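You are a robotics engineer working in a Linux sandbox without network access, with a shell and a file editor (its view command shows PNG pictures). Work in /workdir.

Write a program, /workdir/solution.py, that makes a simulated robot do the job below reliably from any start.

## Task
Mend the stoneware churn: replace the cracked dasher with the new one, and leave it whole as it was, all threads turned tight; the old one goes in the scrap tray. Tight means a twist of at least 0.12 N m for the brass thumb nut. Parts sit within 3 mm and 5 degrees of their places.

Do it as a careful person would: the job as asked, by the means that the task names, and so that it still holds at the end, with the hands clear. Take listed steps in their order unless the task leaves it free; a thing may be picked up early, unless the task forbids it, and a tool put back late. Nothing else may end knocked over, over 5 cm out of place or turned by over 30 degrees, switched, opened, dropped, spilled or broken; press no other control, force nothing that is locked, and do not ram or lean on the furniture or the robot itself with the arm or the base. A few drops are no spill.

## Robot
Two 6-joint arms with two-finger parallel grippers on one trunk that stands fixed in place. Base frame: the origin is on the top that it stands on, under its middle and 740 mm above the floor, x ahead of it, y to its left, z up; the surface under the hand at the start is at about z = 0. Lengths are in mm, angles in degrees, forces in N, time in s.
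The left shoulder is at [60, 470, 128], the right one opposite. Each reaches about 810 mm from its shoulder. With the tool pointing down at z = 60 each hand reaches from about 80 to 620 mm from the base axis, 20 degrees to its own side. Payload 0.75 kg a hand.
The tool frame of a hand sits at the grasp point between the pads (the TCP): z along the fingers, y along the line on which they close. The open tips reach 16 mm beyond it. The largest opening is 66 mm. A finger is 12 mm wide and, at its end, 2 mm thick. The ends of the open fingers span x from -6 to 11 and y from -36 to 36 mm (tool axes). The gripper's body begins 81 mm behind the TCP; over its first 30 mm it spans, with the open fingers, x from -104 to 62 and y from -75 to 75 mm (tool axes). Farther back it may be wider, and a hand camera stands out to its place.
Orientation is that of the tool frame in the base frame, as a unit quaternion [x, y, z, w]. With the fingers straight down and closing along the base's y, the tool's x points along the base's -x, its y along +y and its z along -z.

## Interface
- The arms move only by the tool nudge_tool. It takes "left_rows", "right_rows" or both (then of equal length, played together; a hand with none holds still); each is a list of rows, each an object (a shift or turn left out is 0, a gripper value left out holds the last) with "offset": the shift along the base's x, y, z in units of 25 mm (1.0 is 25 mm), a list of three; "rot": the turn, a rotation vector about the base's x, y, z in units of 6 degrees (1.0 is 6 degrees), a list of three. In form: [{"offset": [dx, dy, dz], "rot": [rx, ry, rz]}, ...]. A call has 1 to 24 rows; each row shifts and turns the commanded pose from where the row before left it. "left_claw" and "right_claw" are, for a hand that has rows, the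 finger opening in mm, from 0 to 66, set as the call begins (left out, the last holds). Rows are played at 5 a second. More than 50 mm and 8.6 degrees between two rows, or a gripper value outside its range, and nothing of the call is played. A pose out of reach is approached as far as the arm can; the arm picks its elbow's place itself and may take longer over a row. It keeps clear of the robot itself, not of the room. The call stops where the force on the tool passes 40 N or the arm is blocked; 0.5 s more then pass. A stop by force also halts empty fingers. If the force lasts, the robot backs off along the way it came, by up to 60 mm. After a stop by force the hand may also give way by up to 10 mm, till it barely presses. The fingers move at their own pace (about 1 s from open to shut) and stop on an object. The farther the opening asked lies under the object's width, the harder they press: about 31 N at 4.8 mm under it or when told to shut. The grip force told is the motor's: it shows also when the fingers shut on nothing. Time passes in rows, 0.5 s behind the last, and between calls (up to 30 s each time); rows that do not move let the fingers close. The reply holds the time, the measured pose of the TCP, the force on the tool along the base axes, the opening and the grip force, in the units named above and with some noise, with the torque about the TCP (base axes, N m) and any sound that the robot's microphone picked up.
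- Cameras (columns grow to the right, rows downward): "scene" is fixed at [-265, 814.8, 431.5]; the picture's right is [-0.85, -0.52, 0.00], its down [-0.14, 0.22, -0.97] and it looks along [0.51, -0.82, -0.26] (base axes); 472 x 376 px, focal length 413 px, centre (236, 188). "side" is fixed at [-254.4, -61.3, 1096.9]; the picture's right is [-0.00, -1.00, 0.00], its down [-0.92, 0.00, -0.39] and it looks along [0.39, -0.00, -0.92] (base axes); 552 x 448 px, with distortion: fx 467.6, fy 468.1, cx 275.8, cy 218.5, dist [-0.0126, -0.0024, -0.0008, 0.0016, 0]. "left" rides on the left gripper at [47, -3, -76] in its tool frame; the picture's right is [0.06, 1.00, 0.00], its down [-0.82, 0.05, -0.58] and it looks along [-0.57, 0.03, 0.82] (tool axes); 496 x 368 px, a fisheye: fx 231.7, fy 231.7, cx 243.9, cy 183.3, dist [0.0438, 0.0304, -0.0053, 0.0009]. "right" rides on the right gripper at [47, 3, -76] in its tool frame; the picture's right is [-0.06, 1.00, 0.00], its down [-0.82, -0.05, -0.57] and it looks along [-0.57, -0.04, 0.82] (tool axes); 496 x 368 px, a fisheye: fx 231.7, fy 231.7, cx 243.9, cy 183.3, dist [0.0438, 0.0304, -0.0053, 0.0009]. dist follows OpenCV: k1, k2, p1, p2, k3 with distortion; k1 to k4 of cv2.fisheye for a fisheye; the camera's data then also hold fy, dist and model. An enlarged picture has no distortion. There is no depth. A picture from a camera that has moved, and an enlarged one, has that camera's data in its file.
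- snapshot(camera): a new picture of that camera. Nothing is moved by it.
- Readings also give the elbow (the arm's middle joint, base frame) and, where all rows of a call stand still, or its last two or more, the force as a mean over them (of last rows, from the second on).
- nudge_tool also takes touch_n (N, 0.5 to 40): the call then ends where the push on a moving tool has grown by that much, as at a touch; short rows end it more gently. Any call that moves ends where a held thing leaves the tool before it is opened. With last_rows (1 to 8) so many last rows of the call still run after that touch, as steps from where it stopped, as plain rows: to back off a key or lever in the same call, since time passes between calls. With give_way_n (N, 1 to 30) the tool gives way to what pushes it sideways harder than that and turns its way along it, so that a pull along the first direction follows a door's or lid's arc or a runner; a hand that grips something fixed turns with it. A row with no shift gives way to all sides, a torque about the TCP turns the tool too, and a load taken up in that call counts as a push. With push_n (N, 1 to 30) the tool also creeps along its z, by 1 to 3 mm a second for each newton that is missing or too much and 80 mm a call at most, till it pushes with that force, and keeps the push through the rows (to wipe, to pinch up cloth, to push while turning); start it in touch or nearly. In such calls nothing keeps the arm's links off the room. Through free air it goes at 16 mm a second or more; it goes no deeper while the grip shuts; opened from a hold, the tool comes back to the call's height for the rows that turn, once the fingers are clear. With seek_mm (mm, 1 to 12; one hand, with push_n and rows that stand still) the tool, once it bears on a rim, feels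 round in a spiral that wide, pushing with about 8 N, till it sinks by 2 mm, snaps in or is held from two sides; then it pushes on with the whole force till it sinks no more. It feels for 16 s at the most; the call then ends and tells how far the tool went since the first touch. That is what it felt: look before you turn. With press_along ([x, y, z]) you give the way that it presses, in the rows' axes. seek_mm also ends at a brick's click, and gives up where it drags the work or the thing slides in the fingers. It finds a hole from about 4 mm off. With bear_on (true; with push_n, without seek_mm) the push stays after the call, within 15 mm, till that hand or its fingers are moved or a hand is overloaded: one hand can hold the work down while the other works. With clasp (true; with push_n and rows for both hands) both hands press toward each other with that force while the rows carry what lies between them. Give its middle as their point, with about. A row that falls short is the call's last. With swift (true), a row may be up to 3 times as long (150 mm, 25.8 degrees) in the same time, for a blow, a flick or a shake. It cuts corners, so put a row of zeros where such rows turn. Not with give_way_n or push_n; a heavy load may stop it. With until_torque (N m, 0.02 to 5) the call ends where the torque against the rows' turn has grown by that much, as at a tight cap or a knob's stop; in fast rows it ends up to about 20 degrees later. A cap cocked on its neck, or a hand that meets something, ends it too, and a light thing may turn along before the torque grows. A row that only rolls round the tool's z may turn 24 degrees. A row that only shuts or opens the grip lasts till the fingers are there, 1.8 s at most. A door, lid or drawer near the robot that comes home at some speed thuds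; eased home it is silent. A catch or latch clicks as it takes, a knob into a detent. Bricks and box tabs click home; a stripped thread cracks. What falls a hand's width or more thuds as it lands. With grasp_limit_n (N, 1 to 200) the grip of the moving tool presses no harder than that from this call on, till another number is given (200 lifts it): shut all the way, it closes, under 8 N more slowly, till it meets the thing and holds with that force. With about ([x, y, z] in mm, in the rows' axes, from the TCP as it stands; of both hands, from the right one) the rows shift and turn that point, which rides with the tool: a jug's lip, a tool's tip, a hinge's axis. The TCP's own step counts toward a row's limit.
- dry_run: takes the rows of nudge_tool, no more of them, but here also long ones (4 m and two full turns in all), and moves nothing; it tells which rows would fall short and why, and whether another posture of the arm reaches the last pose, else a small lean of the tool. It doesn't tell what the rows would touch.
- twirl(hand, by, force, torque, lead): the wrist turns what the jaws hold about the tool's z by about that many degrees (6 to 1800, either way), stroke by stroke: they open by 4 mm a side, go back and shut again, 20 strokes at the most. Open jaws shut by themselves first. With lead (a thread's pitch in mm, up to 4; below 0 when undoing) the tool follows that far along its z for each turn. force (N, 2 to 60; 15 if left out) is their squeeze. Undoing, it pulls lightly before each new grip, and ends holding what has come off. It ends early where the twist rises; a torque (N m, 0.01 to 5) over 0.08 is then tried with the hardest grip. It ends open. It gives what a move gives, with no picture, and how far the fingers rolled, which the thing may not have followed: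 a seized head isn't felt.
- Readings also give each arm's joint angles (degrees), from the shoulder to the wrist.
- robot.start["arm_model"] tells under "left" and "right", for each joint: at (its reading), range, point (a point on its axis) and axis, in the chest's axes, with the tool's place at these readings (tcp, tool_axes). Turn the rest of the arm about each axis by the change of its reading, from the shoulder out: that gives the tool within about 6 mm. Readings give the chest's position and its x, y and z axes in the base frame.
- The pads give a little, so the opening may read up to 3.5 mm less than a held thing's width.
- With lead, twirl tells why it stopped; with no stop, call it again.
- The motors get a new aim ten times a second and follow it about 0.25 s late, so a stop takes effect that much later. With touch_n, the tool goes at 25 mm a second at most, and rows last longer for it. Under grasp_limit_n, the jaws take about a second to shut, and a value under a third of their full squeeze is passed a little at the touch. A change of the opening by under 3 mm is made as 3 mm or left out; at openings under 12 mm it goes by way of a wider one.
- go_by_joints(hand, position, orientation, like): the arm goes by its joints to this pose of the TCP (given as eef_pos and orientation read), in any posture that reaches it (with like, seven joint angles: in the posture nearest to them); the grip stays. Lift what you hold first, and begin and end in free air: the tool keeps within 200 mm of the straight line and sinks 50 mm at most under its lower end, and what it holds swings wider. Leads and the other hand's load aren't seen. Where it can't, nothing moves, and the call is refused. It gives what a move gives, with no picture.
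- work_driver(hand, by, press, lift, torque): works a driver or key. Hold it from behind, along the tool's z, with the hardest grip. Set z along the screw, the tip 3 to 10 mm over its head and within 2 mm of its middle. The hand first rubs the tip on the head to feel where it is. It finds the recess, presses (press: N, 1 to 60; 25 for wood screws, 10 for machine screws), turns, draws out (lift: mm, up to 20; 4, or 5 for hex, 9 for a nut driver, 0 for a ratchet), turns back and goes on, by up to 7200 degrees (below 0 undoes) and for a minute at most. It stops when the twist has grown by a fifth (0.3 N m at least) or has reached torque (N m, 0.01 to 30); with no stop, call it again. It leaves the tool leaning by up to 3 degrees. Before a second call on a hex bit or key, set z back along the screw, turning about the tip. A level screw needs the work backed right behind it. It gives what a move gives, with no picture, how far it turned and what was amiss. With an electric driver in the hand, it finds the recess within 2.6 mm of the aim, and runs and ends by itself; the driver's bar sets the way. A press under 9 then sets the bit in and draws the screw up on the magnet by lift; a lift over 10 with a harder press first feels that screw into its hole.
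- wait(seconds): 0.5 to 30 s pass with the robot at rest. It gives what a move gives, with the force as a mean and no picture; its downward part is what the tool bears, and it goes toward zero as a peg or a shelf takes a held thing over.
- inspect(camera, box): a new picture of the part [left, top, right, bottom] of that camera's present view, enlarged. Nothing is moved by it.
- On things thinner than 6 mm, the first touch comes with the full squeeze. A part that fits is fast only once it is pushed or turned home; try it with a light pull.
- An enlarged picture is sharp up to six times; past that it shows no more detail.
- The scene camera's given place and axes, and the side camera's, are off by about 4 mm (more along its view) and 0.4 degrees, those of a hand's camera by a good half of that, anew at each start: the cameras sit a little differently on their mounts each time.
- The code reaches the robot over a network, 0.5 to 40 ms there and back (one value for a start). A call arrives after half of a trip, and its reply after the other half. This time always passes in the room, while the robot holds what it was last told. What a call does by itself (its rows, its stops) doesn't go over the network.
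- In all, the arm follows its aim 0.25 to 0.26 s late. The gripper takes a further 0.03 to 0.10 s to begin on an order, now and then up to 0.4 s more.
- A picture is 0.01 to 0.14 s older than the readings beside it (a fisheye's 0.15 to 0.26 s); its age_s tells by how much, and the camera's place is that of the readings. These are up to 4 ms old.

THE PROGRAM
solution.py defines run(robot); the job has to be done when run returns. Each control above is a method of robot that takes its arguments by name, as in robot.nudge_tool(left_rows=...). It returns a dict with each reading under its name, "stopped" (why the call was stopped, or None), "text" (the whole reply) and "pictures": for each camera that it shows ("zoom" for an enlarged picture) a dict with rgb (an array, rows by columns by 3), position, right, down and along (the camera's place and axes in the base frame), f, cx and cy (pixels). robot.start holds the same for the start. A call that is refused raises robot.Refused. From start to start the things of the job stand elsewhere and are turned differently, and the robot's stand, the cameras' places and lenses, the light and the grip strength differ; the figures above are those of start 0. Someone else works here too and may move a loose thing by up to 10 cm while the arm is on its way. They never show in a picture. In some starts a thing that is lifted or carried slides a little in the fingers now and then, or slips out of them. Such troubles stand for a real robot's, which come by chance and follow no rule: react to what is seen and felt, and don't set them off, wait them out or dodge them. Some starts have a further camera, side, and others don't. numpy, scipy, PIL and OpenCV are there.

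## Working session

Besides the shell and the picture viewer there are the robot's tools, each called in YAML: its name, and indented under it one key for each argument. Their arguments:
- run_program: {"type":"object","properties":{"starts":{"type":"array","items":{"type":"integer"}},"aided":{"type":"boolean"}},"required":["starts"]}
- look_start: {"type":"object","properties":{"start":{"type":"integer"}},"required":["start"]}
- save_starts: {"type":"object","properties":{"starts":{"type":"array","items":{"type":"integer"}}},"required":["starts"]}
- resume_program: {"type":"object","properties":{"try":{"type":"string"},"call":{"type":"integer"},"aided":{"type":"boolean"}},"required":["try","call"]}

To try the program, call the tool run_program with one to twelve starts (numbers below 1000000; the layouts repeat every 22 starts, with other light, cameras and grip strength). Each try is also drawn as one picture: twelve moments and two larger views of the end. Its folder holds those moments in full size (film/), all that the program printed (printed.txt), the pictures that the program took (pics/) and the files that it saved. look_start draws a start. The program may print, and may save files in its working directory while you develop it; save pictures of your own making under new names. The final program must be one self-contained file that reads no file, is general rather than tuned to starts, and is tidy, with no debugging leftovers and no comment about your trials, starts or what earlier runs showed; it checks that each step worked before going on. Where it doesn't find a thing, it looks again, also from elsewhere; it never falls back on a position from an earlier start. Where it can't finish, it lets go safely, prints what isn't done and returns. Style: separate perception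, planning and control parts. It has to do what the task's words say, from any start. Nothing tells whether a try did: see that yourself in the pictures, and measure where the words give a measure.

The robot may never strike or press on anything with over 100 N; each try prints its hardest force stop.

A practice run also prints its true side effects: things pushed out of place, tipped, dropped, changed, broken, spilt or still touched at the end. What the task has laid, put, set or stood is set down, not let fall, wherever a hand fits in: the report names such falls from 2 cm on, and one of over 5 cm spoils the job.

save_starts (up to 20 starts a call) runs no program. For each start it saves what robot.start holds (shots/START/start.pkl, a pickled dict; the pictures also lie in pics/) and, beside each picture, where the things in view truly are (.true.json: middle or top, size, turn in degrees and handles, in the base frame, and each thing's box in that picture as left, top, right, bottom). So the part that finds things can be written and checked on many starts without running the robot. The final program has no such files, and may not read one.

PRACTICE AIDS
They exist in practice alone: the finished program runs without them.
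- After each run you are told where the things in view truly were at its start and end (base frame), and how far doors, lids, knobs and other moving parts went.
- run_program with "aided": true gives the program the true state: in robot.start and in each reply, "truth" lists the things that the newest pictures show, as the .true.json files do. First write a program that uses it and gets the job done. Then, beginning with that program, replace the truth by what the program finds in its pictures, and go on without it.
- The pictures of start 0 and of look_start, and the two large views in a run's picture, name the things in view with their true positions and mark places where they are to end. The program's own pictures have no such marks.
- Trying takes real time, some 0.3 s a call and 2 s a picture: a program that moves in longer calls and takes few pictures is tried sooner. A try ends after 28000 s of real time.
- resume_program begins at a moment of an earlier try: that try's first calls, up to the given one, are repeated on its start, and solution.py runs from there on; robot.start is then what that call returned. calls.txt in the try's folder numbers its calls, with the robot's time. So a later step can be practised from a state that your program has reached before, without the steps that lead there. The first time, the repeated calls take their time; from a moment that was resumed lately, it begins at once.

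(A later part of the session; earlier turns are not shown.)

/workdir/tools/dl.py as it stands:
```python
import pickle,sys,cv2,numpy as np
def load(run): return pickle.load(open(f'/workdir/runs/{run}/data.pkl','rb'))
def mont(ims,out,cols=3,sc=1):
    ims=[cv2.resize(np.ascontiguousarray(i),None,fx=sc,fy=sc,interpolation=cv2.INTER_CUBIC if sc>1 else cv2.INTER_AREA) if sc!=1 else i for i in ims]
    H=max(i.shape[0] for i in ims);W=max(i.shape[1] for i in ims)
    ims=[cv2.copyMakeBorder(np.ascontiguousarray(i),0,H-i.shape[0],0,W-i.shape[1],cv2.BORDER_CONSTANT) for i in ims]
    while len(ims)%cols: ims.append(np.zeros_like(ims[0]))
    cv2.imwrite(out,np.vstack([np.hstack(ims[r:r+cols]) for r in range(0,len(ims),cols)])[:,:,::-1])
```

run_program:
  starts: [0,1,2,3,4,5,6,7,8,9,10]
  aided: true

```text
start 0: the program ran to its end; ended at 26 s after 18 calls; force stops 0; side effects: none; picture: runs/012_start0/film.png
truly, at the start (base frame, mm): stoneware churn middle [148.0, 242.0, 77.0], turned -92.0 degrees; new dasher middle [197.0, -1.0, 56.0], turned -63.0 degrees; wooden churn lid middle [148.0, 242.0, 114.0], turned -92.0 degrees; red churn crank middle [147.0, 216.0, 149.0], turned -92.0 degrees; brass thumb nut middle [148.0, 242.0, 148.0], turned -92.0 degrees; crock scrap top [103.0, -232.0, 4.0], turned -74.0 degrees; leaflet middle [441.0, 28.0, 133.0], turned -100.0 degrees; scrap tray middle [103.0, -232.0, 18.0], turned -74.0 degrees
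truly, at the end (base frame, mm): stoneware churn middle [148.0, 242.0, 77.0], turned -92.0 degrees; new dasher middle [197.0, -1.0, 56.0], turned -63.0 degrees; wooden churn lid middle [148.0, 242.0, 114.0], turned -92.0 degrees; red churn crank middle [147.0, 216.0, 149.0], turned -92.0 degrees; brass thumb nut middle [148.0, 242.0, 148.0], turned -92.0 degrees; crock scrap top [103.0, -232.0, 4.0], turned -74.0 degrees; scrap tray middle [103.0, -232.0, 18.0], turned -74.0 degrees

start 1: the program ran to its end; ended at 30 s after 18 calls; force stops 0; side effects: none; picture: runs/012_start1/film.png
truly, at the start (base frame, mm): stoneware churn middle [214.0, 99.0, 77.0], turned -96.0 degrees; new dasher middle [37.0, -135.0, 56.0], turned 46.0 degrees; wooden churn lid middle [214.0, 99.0, 114.0], turned -96.0 degrees; red churn crank middle [211.0, 73.0, 149.0], turned -96.0 degrees; brass thumb nut middle [214.0, 99.0, 148.0], turned -96.0 degrees; crock scrap top [227.0, -171.0, 4.0], turned -85.0 degrees; leaflet middle [534.0, 63.0, 133.0], turned -94.0 degrees; scrap tray middle [227.0, -171.0, 18.0], turned -85.0 degrees
truly, at the end (base frame, mm): stoneware churn middle [214.0, 99.0, 77.0], turned -96.0 degrees; new dasher middle [37.0, -135.0, 56.0], turned 46.0 degrees; wooden churn lid middle [214.0, 99.0, 114.0], turned -96.0 degrees; red churn crank middle [211.0, 73.0, 149.0], turned -96.0 degrees; brass thumb nut middle [214.0, 99.0, 148.0], turned -96.0 degrees; crock scrap top [227.0, -171.0, 4.0], turned -85.0 degrees; scrap tray middle [227.0, -171.0, 18.0], turned -85.0 degrees

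start 2: the program ran to its end; ended at 31 s after 18 calls; force stops 0; side effects: none; picture: runs/012_start2/film.png
truly, at the start (base frame, mm): stoneware churn middle [184.0, 65.0, 77.0], turned -19.0 degrees; new dasher middle [31.0, -269.0, 56.0], turned -153.0 degrees; wooden churn lid middle [184.0, 65.0, 114.0], turned -19.0 degrees; red churn crank middle [209.0, 56.0, 149.0], turned -19.0 degrees; brass thumb nut middle [184.0, 65.0, 148.0], turned -19.0 degrees; crock scrap top [246.0, -313.0, 4.0], turned -87.0 degrees; leaflet middle [489.0, 125.0, 133.0], turned -78.0 degrees; scrap tray middle [246.0, -313.0, 18.0], turned -87.0 degrees
truly, at the end (base frame, mm): stoneware churn middle [184.0, 65.0, 77.0], turned -19.0 degrees; new dasher middle [31.0, -269.0, 56.0], turned -153.0 degrees; wooden churn lid middle [184.0, 65.0, 114.0], turned -19.0 degrees; red churn crank middle [209.0, 56.0, 149.0], turned -19.0 degrees; brass thumb nut middle [184.0, 65.0, 148.0], turned -19.0 degrees; crock scrap top [246.0, -313.0, 4.0], turned -87.0 degrees; scrap tray middle [246.0, -313.0, 18.0], turned -87.0 degrees; leaflet middle [489.0, 125.0, 133.0], turned -78.0 degrees

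start 3: the program ran to its end; ended at 31 s after 18 calls; force stops 0; side effects: none; picture: runs/012_start3/film.png
truly, at the start (base frame, mm): stoneware churn middle [216.0, 49.0, 77.0], turned -130.0 degrees; new dasher middle [81.0, -260.0, 56.0], turned 62.0 degrees; wooden churn lid middle [216.0, 49.0, 114.0], turned -130.0 degrees; red churn crank middle [199.0, 28.0, 149.0], turned -130.0 degrees; brass thumb nut middle [216.0, 49.0, 148.0], turned -130.0 degrees; crock scrap top [272.0, -216.0, 4.0], turned -77.0 degrees; scrap tray middle [272.0, -216.0, 18.0], turned -77.0 degrees; leaflet middle [495.0, 211.0, 133.0], turned -99.0 degrees
truly, at the end (base frame, mm): stoneware churn middle [216.0, 49.0, 77.0], turned -130.0 degrees; new dasher middle [81.0, -260.0, 56.0], turned 62.0 degrees; wooden churn lid middle [216.0, 49.0, 114.0], turned -130.0 degrees; red churn crank middle [199.0, 28.0, 149.0], turned -130.0 degrees; brass thumb nut middle [216.0, 49.0, 148.0], turned -130.0 degrees; crock scrap top [272.0, -216.0, 4.0], turned -77.0 degrees; leaflet middle [495.0, 211.0, 133.0], turned -99.0 degrees; scrap tray middle [272.0, -216.0, 18.0], turned -77.0 degrees

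start 4: the program ran to its end; ended at 27 s after 18 calls; force stops 0; side effects: none; picture: runs/012_start4/film.png
truly, at the start (base frame, mm): stoneware churn middle [189.0, -11.0, 77.0], turned -119.0 degrees; new dasher middle [13.0, -255.0, 56.0], turned -14.0 degrees; wooden churn lid middle [189.0, -11.0, 114.0], turned -119.0 degrees; red churn crank middle [176.0, -34.0, 149.0], turned -119.0 degrees; brass thumb nut middle [189.0, -11.0, 148.0], turned -119.0 degrees; crock scrap top [295.0, -293.0, 4.0], turned -59.0 degrees; scrap tray middle [295.0, -293.0, 18.0], turned -59.0 degrees
truly, at the end (base frame, mm): stoneware churn middle [189.0, -11.0, 77.0], turned -119.0 degrees; new dasher middle [13.0, -255.0, 56.0], turned -14.0 degrees; wooden churn lid middle [189.0, -11.0, 114.0], turned -119.0 degrees; red churn crank middle [176.0, -34.0, 149.0], turned -119.0 degrees; brass thumb nut middle [189.0, -11.0, 148.0], turned -119.0 degrees; crock scrap top [295.0, -293.0, 4.0], turned -59.0 degrees; scrap tray middle [295.0, -293.0, 18.0], turned -59.0 degrees

start 5: the program ran to its end; ended at 30 s after 18 calls; force stops 0; side effects: none; picture: runs/012_start5/film.png
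truly, at the start (base frame, mm): stoneware churn middle [258.0, 7.0, 77.0], turned -112.0 degrees; new dasher middle [59.0, -173.0, 56.0], turned 128.0 degrees; wooden churn lid middle [258.0, 7.0, 114.0], turned -112.0 degrees; red churn crank middle [249.0, -18.0, 149.0], turned -112.0 degrees; brass thumb nut middle [258.0, 7.0, 148.0], turned -112.0 degrees; crock scrap top [274.0, -250.0, 4.0], turned -108.0 degrees; leaflet middle [497.0, 127.0, 133.0], turned -90.0 degrees; scrap tray middle [274.0, -250.0, 18.0], turned -108.0 degrees
truly, at the end (base frame, mm): stoneware churn middle [258.0, 7.0, 77.0], turned -112.0 degrees; new dasher middle [59.0, -173.0, 56.0], turned 128.0 degrees; wooden churn lid middle [258.0, 7.0, 114.0], turned -112.0 degrees; red churn crank middle [249.0, -18.0, 149.0], turned -112.0 degrees; brass thumb nut middle [258.0, 7.0, 148.0], turned -112.0 degrees; crock scrap top [274.0, -250.0, 4.0], turned -108.0 degrees; scrap tray middle [274.0, -250.0, 18.0], turned -108.0 degrees; leaflet middle [497.0, 127.0, 133.0], turned -90.0 degrees

start 6: the program ran to its end; ended at 27 s after 18 calls; force stops 0; side effects: none; picture: runs/012_start6/film.png
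truly, at the start (base frame, mm): stoneware churn middle [97.0, 177.0, 77.0], turned -146.0 degrees; new dasher middle [0.0, -232.0, 56.0], turned 46.0 degrees; wooden churn lid middle [97.0, 177.0, 114.0], turned -146.0 degrees; red churn crank middle [75.0, 162.0, 149.0], turned -146.0 degrees; brass thumb nut middle [97.0, 177.0, 148.0], turned -146.0 degrees; crock scrap top [200.0, -216.0, 4.0], turned -122.0 degrees; leaflet middle [391.0, 140.0, 133.0], turned -102.0 degrees; scrap tray middle [200.0, -216.0, 18.0], turned -122.0 degrees
truly, at the end (base frame, mm): stoneware churn middle [97.0, 177.0, 77.0], turned -146.0 degrees; new dasher middle [0.0, -232.0, 56.0], turned 46.0 degrees; wooden churn lid middle [97.0, 177.0, 114.0], turned -146.0 degrees; red churn crank middle [75.0, 162.0, 149.0], turned -146.0 degrees; brass thumb nut middle [97.0, 177.0, 148.0], turned -146.0 degrees; crock scrap top [200.0, -216.0, 4.0], turned -122.0 degrees; leaflet middle [391.0, 140.0, 133.0], turned -102.0 degrees; scrap tray middle [200.0, -216.0, 18.0], turned -122.0 degrees

start 7: the program ran to its end; ended at 31 s after 18 calls; force stops 0; side effects: none; picture: runs/012_start7/film.png
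truly, at the start (base frame, mm): stoneware churn middle [218.0, 118.0, 77.0], turned -60.0 degrees; new dasher middle [-3.0, -199.0, 56.0], turned -86.0 degrees; wooden churn lid middle [218.0, 118.0, 114.0], turned -60.0 degrees; red churn crank middle [232.0, 95.0, 149.0], turned -60.0 degrees; brass thumb nut middle [218.0, 118.0, 148.0], turned -60.0 degrees; crock scrap top [167.0, -213.0, 4.0], turned -98.0 degrees; leaflet middle [463.0, 119.0, 133.0], turned -89.0 degrees; scrap tray middle [167.0, -213.0, 18.0], turned -98.0 degrees
truly, at the end (base frame, mm): stoneware churn middle [218.0, 118.0, 77.0], turned -60.0 degrees; new dasher middle [-3.0, -199.0, 56.0], turned -86.0 degrees; wooden churn lid middle [218.0, 118.0, 114.0], turned -60.0 degrees; red churn crank middle [232.0, 95.0, 149.0], turned -60.0 degrees; brass thumb nut middle [218.0, 118.0, 148.0], turned -60.0 degrees; crock scrap top [167.0, -213.0, 4.0], turned -98.0 degrees; leaflet middle [463.0, 119.0, 133.0], turned -89.0 degrees; scrap tray middle [167.0, -213.0, 18.0], turned -98.0 degrees

start 8: the program ran to its end; ended at 31 s after 18 calls; force stops 0; side effects: none; picture: runs/012_start8/film.png
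truly, at the start (base frame, mm): stoneware churn middle [208.0, 70.0, 77.0], turned -62.0 degrees; new dasher middle [39.0, -247.0, 56.0], turned 108.0 degrees; wooden churn lid middle [208.0, 70.0, 114.0], turned -62.0 degrees; red churn crank middle [221.0, 46.0, 149.0], turned -62.0 degrees; brass thumb nut middle [208.0, 70.0, 148.0], turned -62.0 degrees; crock scrap top [242.0, -155.0, 4.0], turned -91.0 degrees; scrap tray middle [242.0, -155.0, 18.0], turned -91.0 degrees; leaflet middle [477.0, -33.0, 133.0], turned -97.0 degrees
truly, at the end (base frame, mm): stoneware churn middle [208.0, 70.0, 77.0], turned -62.0 degrees; new dasher middle [39.0, -247.0, 56.0], turned 108.0 degrees; wooden churn lid middle [208.0, 70.0, 114.0], turned -62.0 degrees; red churn crank middle [221.0, 46.0, 149.0], turned -62.0 degrees; brass thumb nut middle [208.0, 70.0, 148.0], turned -62.0 degrees; crock scrap top [242.0, -155.0, 4.0], turned -91.0 degrees; scrap tray middle [242.0, -155.0, 18.0], turned -91.0 degrees

start 9: the program ran to its end; ended at 30 s after 18 calls; force stops 0; side effects: none; picture: runs/012_start9/film.png
truly, at the start (base frame, mm): stoneware churn middle [215.0, 8.0, 77.0], turned -101.0 degrees; new dasher middle [37.0, -141.0, 56.0], turned -98.0 degrees; wooden churn lid middle [215.0, 8.0, 114.0], turned -101.0 degrees; red churn crank middle [210.0, -18.0, 149.0], turned -101.0 degrees; brass thumb nut middle [215.0, 8.0, 148.0], turned -101.0 degrees; crock scrap top [236.0, -295.0, 4.0], turned -88.0 degrees; leaflet middle [508.0, -178.0, 133.0], turned -85.0 degrees; scrap tray middle [236.0, -295.0, 18.0], turned -88.0 degrees
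truly, at the end (base frame, mm): stoneware churn middle [215.0, 8.0, 77.0], turned -101.0 degrees; new dasher middle [37.0, -141.0, 56.0], turned -98.0 degrees; wooden churn lid middle [215.0, 8.0, 114.0], turned -101.0 degrees; red churn crank middle [210.0, -18.0, 149.0], turned -101.0 degrees; brass thumb nut middle [215.0, 8.0, 148.0], turned -101.0 degrees; crock scrap top [236.0, -295.0, 4.0], turned -88.0 degrees; scrap tray middle [236.0, -295.0, 18.0], turned -88.0 degrees; leaflet middle [508.0, -178.0, 133.0], turned -85.0 degrees

start 10: the program ran to its end; ended at 31 s after 18 calls; force stops 0; side effects: none; picture: runs/012_start10/film.png
truly, at the start (base frame, mm): stoneware churn middle [212.0, 85.0, 77.0], turned -149.0 degrees; new dasher middle [6.0, -188.0, 56.0], turned -19.0 degrees; wooden churn lid middle [212.0, 85.0, 114.0], turned -149.0 degrees; red churn crank middle [189.0, 71.0, 149.0], turned -149.0 degrees; brass thumb nut middle [212.0, 85.0, 148.0], turned -149.0 degrees; crock scrap top [221.0, -164.0, 4.0], turned -113.0 degrees; leaflet middle [520.0, 45.0, 133.0], turned -84.0 degrees; scrap tray middle [221.0, -164.0, 18.0], turned -113.0 degrees
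truly, at the end (base frame, mm): stoneware churn middle [212.0, 85.0, 77.0], turned -149.0 degrees; new dasher middle [6.0, -188.0, 56.0], turned -19.0 degrees; wooden churn lid middle [212.0, 85.0, 114.0], turned -149.0 degrees; red churn crank middle [189.0, 71.0, 149.0], turned -149.0 degrees; brass thumb nut middle [212.0, 85.0, 148.0], turned -149.0 degrees; crock scrap top [221.0, -164.0, 4.0], turned -113.0 degrees; scrap tray middle [221.0, -164.0, 18.0], turned -113.0 degrees
```

run_program:
  starts: [11,12,15,16,17,18,19,20,21]
  aided: true

```text
start 11: the program ran to its end; ended at 27 s after 18 calls; force stops 0; side effects: none; picture: runs/013_start11/film.png
truly, at the start (base frame, mm): stoneware churn middle [203.0, 184.0, 77.0], turned -138.0 degrees; new dasher middle [39.0, -206.0, 56.0], turned -22.0 degrees; wooden churn lid middle [203.0, 184.0, 114.0], turned -138.0 degrees; red churn crank middle [183.0, 166.0, 149.0], turned -138.0 degrees; brass thumb nut middle [203.0, 184.0, 148.0], turned -138.0 degrees; crock scrap top [262.0, -236.0, 4.0], turned -98.0 degrees; leaflet middle [448.0, 124.0, 133.0], turned -92.0 degrees; scrap tray middle [262.0, -236.0, 18.0], turned -98.0 degrees
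truly, at the end (base frame, mm): stoneware churn middle [203.0, 184.0, 77.0], turned -138.0 degrees; new dasher middle [39.0, -206.0, 56.0], turned -22.0 degrees; wooden churn lid middle [203.0, 184.0, 114.0], turned -138.0 degrees; red churn crank middle [183.0, 166.0, 149.0], turned -138.0 degrees; brass thumb nut middle [203.0, 184.0, 148.0], turned -138.0 degrees; crock scrap top [262.0, -236.0, 4.0], turned -98.0 degrees; scrap tray middle [262.0, -236.0, 18.0], turned -98.0 degrees; leaflet middle [448.0, 124.0, 133.0], turned -92.0 degrees

start 12: the program ran to its end; ended at 31 s after 18 calls; force stops 0; side effects: none; picture: runs/013_start12/film.png
truly, at the start (base frame, mm): stoneware churn middle [179.0, -38.0, 77.0], turned 142.0 degrees; new dasher middle [295.0, 268.0, 56.0], turned 80.0 degrees; wooden churn lid middle [179.0, -38.0, 114.0], turned 142.0 degrees; red churn crank middle [158.0, -22.0, 149.0], turned 142.0 degrees; brass thumb nut middle [179.0, -38.0, 148.0], turned 142.0 degrees; crock scrap top [133.0, 265.0, 4.0], turned 98.0 degrees; scrap tray middle [133.0, 265.0, 18.0], turned 98.0 degrees
truly, at the end (base frame, mm): stoneware churn middle [179.0, -38.0, 77.0], turned 142.0 degrees; new dasher middle [295.0, 268.0, 56.0], turned 80.0 degrees; wooden churn lid middle [179.0, -38.0, 114.0], turned 142.0 degrees; red churn crank middle [158.0, -22.0, 149.0], turned 142.0 degrees; brass thumb nut middle [179.0, -38.0, 148.0], turned 142.0 degrees; crock scrap top [133.0, 265.0, 4.0], turned 98.0 degrees; scrap tray middle [133.0, 265.0, 18.0], turned 98.0 degrees

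start 15: the program ran to its end; ended at 30 s after 18 calls; force stops 0; side effects: none; picture: runs/013_start15/film.png
truly, at the start (base frame, mm): stoneware churn middle [197.0, -111.0, 77.0], turned 103.0 degrees; new dasher middle [114.0, 80.0, 56.0], turned 82.0 degrees; wooden churn lid middle [197.0, -111.0, 114.0], turned 103.0 degrees; red churn crank middle [191.0, -85.0, 149.0], turned 103.0 degrees; brass thumb nut middle [197.0, -111.0, 148.0], turned 103.0 degrees; crock scrap top [68.0, 248.0, 4.0], turned 83.0 degrees; scrap tray middle [68.0, 248.0, 18.0], turned 83.0 degrees
truly, at the end (base frame, mm): stoneware churn middle [197.0, -111.0, 77.0], turned 103.0 degrees; new dasher middle [114.0, 80.0, 56.0], turned 82.0 degrees; wooden churn lid middle [197.0, -111.0, 114.0], turned 103.0 degrees; red churn crank middle [191.0, -85.0, 149.0], turned 103.0 degrees; brass thumb nut middle [197.0, -111.0, 148.0], turned 103.0 degrees; crock scrap top [68.0, 248.0, 4.0], turned 83.0 degrees

start 16: the program ran to its end; ended at 27 s after 18 calls; force stops 0; side effects: none; picture: runs/013_start16/film.png
truly, at the start (base frame, mm): stoneware churn middle [74.0, 211.0, 77.0], turned -73.0 degrees; new dasher middle [149.0, -47.0, 56.0], turned -150.0 degrees; wooden churn lid middle [74.0, 211.0, 114.0], turned -73.0 degrees; red churn crank middle [82.0, 186.0, 149.0], turned -73.0 degrees; brass thumb nut middle [74.0, 211.0, 148.0], turned -73.0 degrees; crock scrap top [225.0, -264.0, 4.0], turned -124.0 degrees; leaflet middle [402.0, 174.0, 133.0], turned -77.0 degrees; scrap tray middle [225.0, -264.0, 18.0], turned -124.0 degrees
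truly, at the end (base frame, mm): stoneware churn middle [74.0, 211.0, 77.0], turned -73.0 degrees; new dasher middle [149.0, -47.0, 56.0], turned -150.0 degrees; wooden churn lid middle [74.0, 211.0, 114.0], turned -73.0 degrees; red churn crank middle [82.0, 186.0, 149.0], turned -73.0 degrees; brass thumb nut middle [74.0, 211.0, 148.0], turned -73.0 degrees; crock scrap top [225.0, -264.0, 4.0], turned -124.0 degrees; leaflet middle [402.0, 174.0, 133.0], turned -77.0 degrees; scrap tray middle [225.0, -264.0, 18.0], turned -124.0 degrees

start 17: the program ran to its end; ended at 26 s after 18 calls; force stops 0; side effects: none; picture: runs/013_start17/film.png
truly, at the start (base frame, mm): stoneware churn middle [106.0, -166.0, 77.0], turned 97.0 degrees; new dasher middle [135.0, 20.0, 56.0], turned -43.0 degrees; wooden churn lid middle [106.0, -166.0, 114.0], turned 97.0 degrees; red churn crank middle [102.0, -139.0, 149.0], turned 97.0 degrees; brass thumb nut middle [106.0, -166.0, 148.0], turned 97.0 degrees; crock scrap top [86.0, 235.0, 4.0], turned 89.0 degrees
truly, at the end (base frame, mm): stoneware churn middle [106.0, -166.0, 77.0], turned 97.0 degrees; new dasher middle [135.0, 20.0, 56.0], turned -43.0 degrees; wooden churn lid middle [106.0, -166.0, 114.0], turned 97.0 degrees; red churn crank middle [102.0, -139.0, 149.0], turned 97.0 degrees; brass thumb nut middle [106.0, -166.0, 148.0], turned 97.0 degrees; crock scrap top [86.0, 235.0, 4.0], turned 89.0 degrees

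start 18: the program ran to its end; ended at 31 s after 18 calls; force stops 0; side effects: none; picture: runs/013_start18/film.png
truly, at the start (base frame, mm): stoneware churn middle [178.0, -57.0, 77.0], turned 120.0 degrees; new dasher middle [219.0, 287.0, 56.0], turned -21.0 degrees; wooden churn lid middle [178.0, -57.0, 114.0], turned 120.0 degrees; red churn crank middle [165.0, -34.0, 149.0], turned 120.0 degrees; brass thumb nut middle [178.0, -57.0, 148.0], turned 120.0 degrees; crock scrap top [45.0, 232.0, 4.0], turned 101.0 degrees; scrap tray middle [45.0, 232.0, 18.0], turned 101.0 degrees
truly, at the end (base frame, mm): stoneware churn middle [178.0, -57.0, 77.0], turned 120.0 degrees; new dasher middle [219.0, 287.0, 56.0], turned -21.0 degrees; wooden churn lid middle [178.0, -57.0, 114.0], turned 120.0 degrees; red churn crank middle [165.0, -34.0, 149.0], turned 120.0 degrees; brass thumb nut middle [178.0, -57.0, 148.0], turned 120.0 degrees; crock scrap top [45.0, 232.0, 4.0], turned 101.0 degrees

start 19: the program ran to its end; ended at 28 s after 18 calls; force stops 0; side effects: none; picture: runs/013_start19/film.png
truly, at the start (base frame, mm): stoneware churn middle [193.0, -173.0, 77.0], turned 55.0 degrees; new dasher middle [300.0, 119.0, 56.0], turned 27.0 degrees; wooden churn lid middle [193.0, -173.0, 114.0], turned 55.0 degrees; red churn crank middle [208.0, -151.0, 149.0], turned 55.0 degrees; brass thumb nut middle [193.0, -173.0, 148.0], turned 55.0 degrees; crock scrap top [96.0, 246.0, 4.0], turned 60.0 degrees; scrap tray middle [96.0, 246.0, 18.0], turned 60.0 degrees
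truly, at the end (base frame, mm): stoneware churn middle [193.0, -173.0, 77.0], turned 55.0 degrees; new dasher middle [300.0, 119.0, 56.0], turned 27.0 degrees; wooden churn lid middle [193.0, -173.0, 114.0], turned 55.0 degrees; red churn crank middle [208.0, -151.0, 149.0], turned 55.0 degrees; brass thumb nut middle [193.0, -173.0, 148.0], turned 55.0 degrees; crock scrap top [96.0, 246.0, 4.0], turned 60.0 degrees; scrap tray middle [96.0, 246.0, 18.0], turned 60.0 degrees

start 20: the program ran to its end; ended at 31 s after 18 calls; force stops 0; side effects: none; picture: runs/013_start20/film.png
truly, at the start (base frame, mm): stoneware churn middle [177.0, 88.0, 77.0], turned -106.0 degrees; new dasher middle [148.0, -96.0, 56.0], turned 167.0 degrees; wooden churn lid middle [177.0, 88.0, 114.0], turned -106.0 degrees; red churn crank middle [170.0, 63.0, 149.0], turned -106.0 degrees; brass thumb nut middle [177.0, 88.0, 148.0], turned -106.0 degrees; crock scrap top [203.0, -277.0, 4.0], turned -95.0 degrees; leaflet middle [412.0, -11.0, 133.0], turned -91.0 degrees; scrap tray middle [203.0, -277.0, 18.0], turned -95.0 degrees
truly, at the end (base frame, mm): stoneware churn middle [177.0, 88.0, 77.0], turned -106.0 degrees; new dasher middle [148.0, -96.0, 56.0], turned 167.0 degrees; wooden churn lid middle [177.0, 88.0, 114.0], turned -106.0 degrees; red churn crank middle [170.0, 63.0, 149.0], turned -106.0 degrees; brass thumb nut middle [177.0, 88.0, 148.0], turned -106.0 degrees; crock scrap top [203.0, -277.0, 4.0], turned -95.0 degrees; scrap tray middle [203.0, -277.0, 18.0], turned -95.0 degrees

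start 21: the program ran to its end; ended at 31 s after 18 calls; force stops 0; side effects: none; picture: runs/013_start21/film.png
truly, at the start (base frame, mm): stoneware churn middle [199.0, 78.0, 77.0], turned -69.0 degrees; new dasher middle [86.0, -183.0, 56.0], turned -74.0 degrees; wooden churn lid middle [199.0, 78.0, 114.0], turned -69.0 degrees; red churn crank middle [208.0, 53.0, 149.0], turned -69.0 degrees; brass thumb nut middle [199.0, 78.0, 148.0], turned -69.0 degrees; crock scrap top [283.0, -289.0, 4.0], turned -77.0 degrees; leaflet middle [453.0, 140.0, 133.0], turned -91.0 degrees; scrap tray middle [283.0, -289.0, 18.0], turned -77.0 degrees
truly, at the end (base frame, mm): stoneware churn middle [199.0, 78.0, 77.0], turned -69.0 degrees; new dasher middle [86.0, -183.0, 56.0], turned -74.0 degrees; wooden churn lid middle [199.0, 78.0, 114.0], turned -69.0 degrees; red churn crank middle [208.0, 53.0, 149.0], turned -69.0 degrees; brass thumb nut middle [199.0, 78.0, 148.0], turned -69.0 degrees; crock scrap top [283.0, -289.0, 4.0], turned -77.0 degrees; scrap tray middle [283.0, -289.0, 18.0], turned -77.0 degrees; leaflet middle [453.0, 140.0, 133.0], turned -91.0 degrees
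```

```bash
cd /workdir/dev; python -c "
from ba2 import *
ims=[]
for r in ('012_start9','013_start17'):
    d=load(r); ims+=[d[i]['rgb'] for i in (0,2,3,4,1,5,6,7)]
mont(ims,'/workdir/view/a.png',4,.95)
"; cat /workdir/runs/012_start9/log.txt
```

```text
  1 home         4.7 p [333.2 447.5 333.4]  F [ 8. -3.  6.] T [ 0.03 -0.2   0.08] op 66.0 0.1 
  3 home         6.8 p [ 332.  -446.2  324. ]  F [ 2.  2. -6.] T [-0.03 -0.29 -0.03] op 66.0 0.1 
  5 view        10.6 p [241.9 117.9 332.4] err [-5.88  1.29  2.4 ] [-0.41 -0.02 -0.1 ] F [-5. 10. -8.] T [-0.12  0.04 -0.03] op 66.0 0.0 
  7 view        13.8 p [ 19.7 228.7 330.5] err [ 1.38 -4.73  0.5 ] [ 0.4  -0.12  0.1 ] F [-0. -8.  6.] T [-0.28 -0.02  0.03] op 66.0 0.0 
  9 view        16.1 p [200.7 270.1 331.5] err [-2.69  5.1   1.5 ] [-0.72 -0.4  -0.54] F [-2.  4. -2.] T [ 0.11  0.08 -0.01] op 66.0 0.1 
 12 view        22.0 p [ 244.  -117.8  335.4] err [-3.59 -0.77  5.4 ] [ 1.26 -0.31 -0.15] F [ -6. -13. -13.] T [ 0.25 -0.03  0.06] op 66.0 0.0 
 14 view        25.2 p [  17.1 -228.2  330.1] err [-1.03  5.66  0.1 ] [-0.29 -0.35  0.14] F [-1. 10.  7.] T [0.25 0.09 0.05] op 66.0 0.1 
 16 view        27.6 p [ 203.1 -271.9  330.3] err [-0.1  -6.48  0.3 ] [0.05 0.15 0.18] F [-3. -3. -5.] T [-0.27  0.08 -0.05] op 66.0 0.1 
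```

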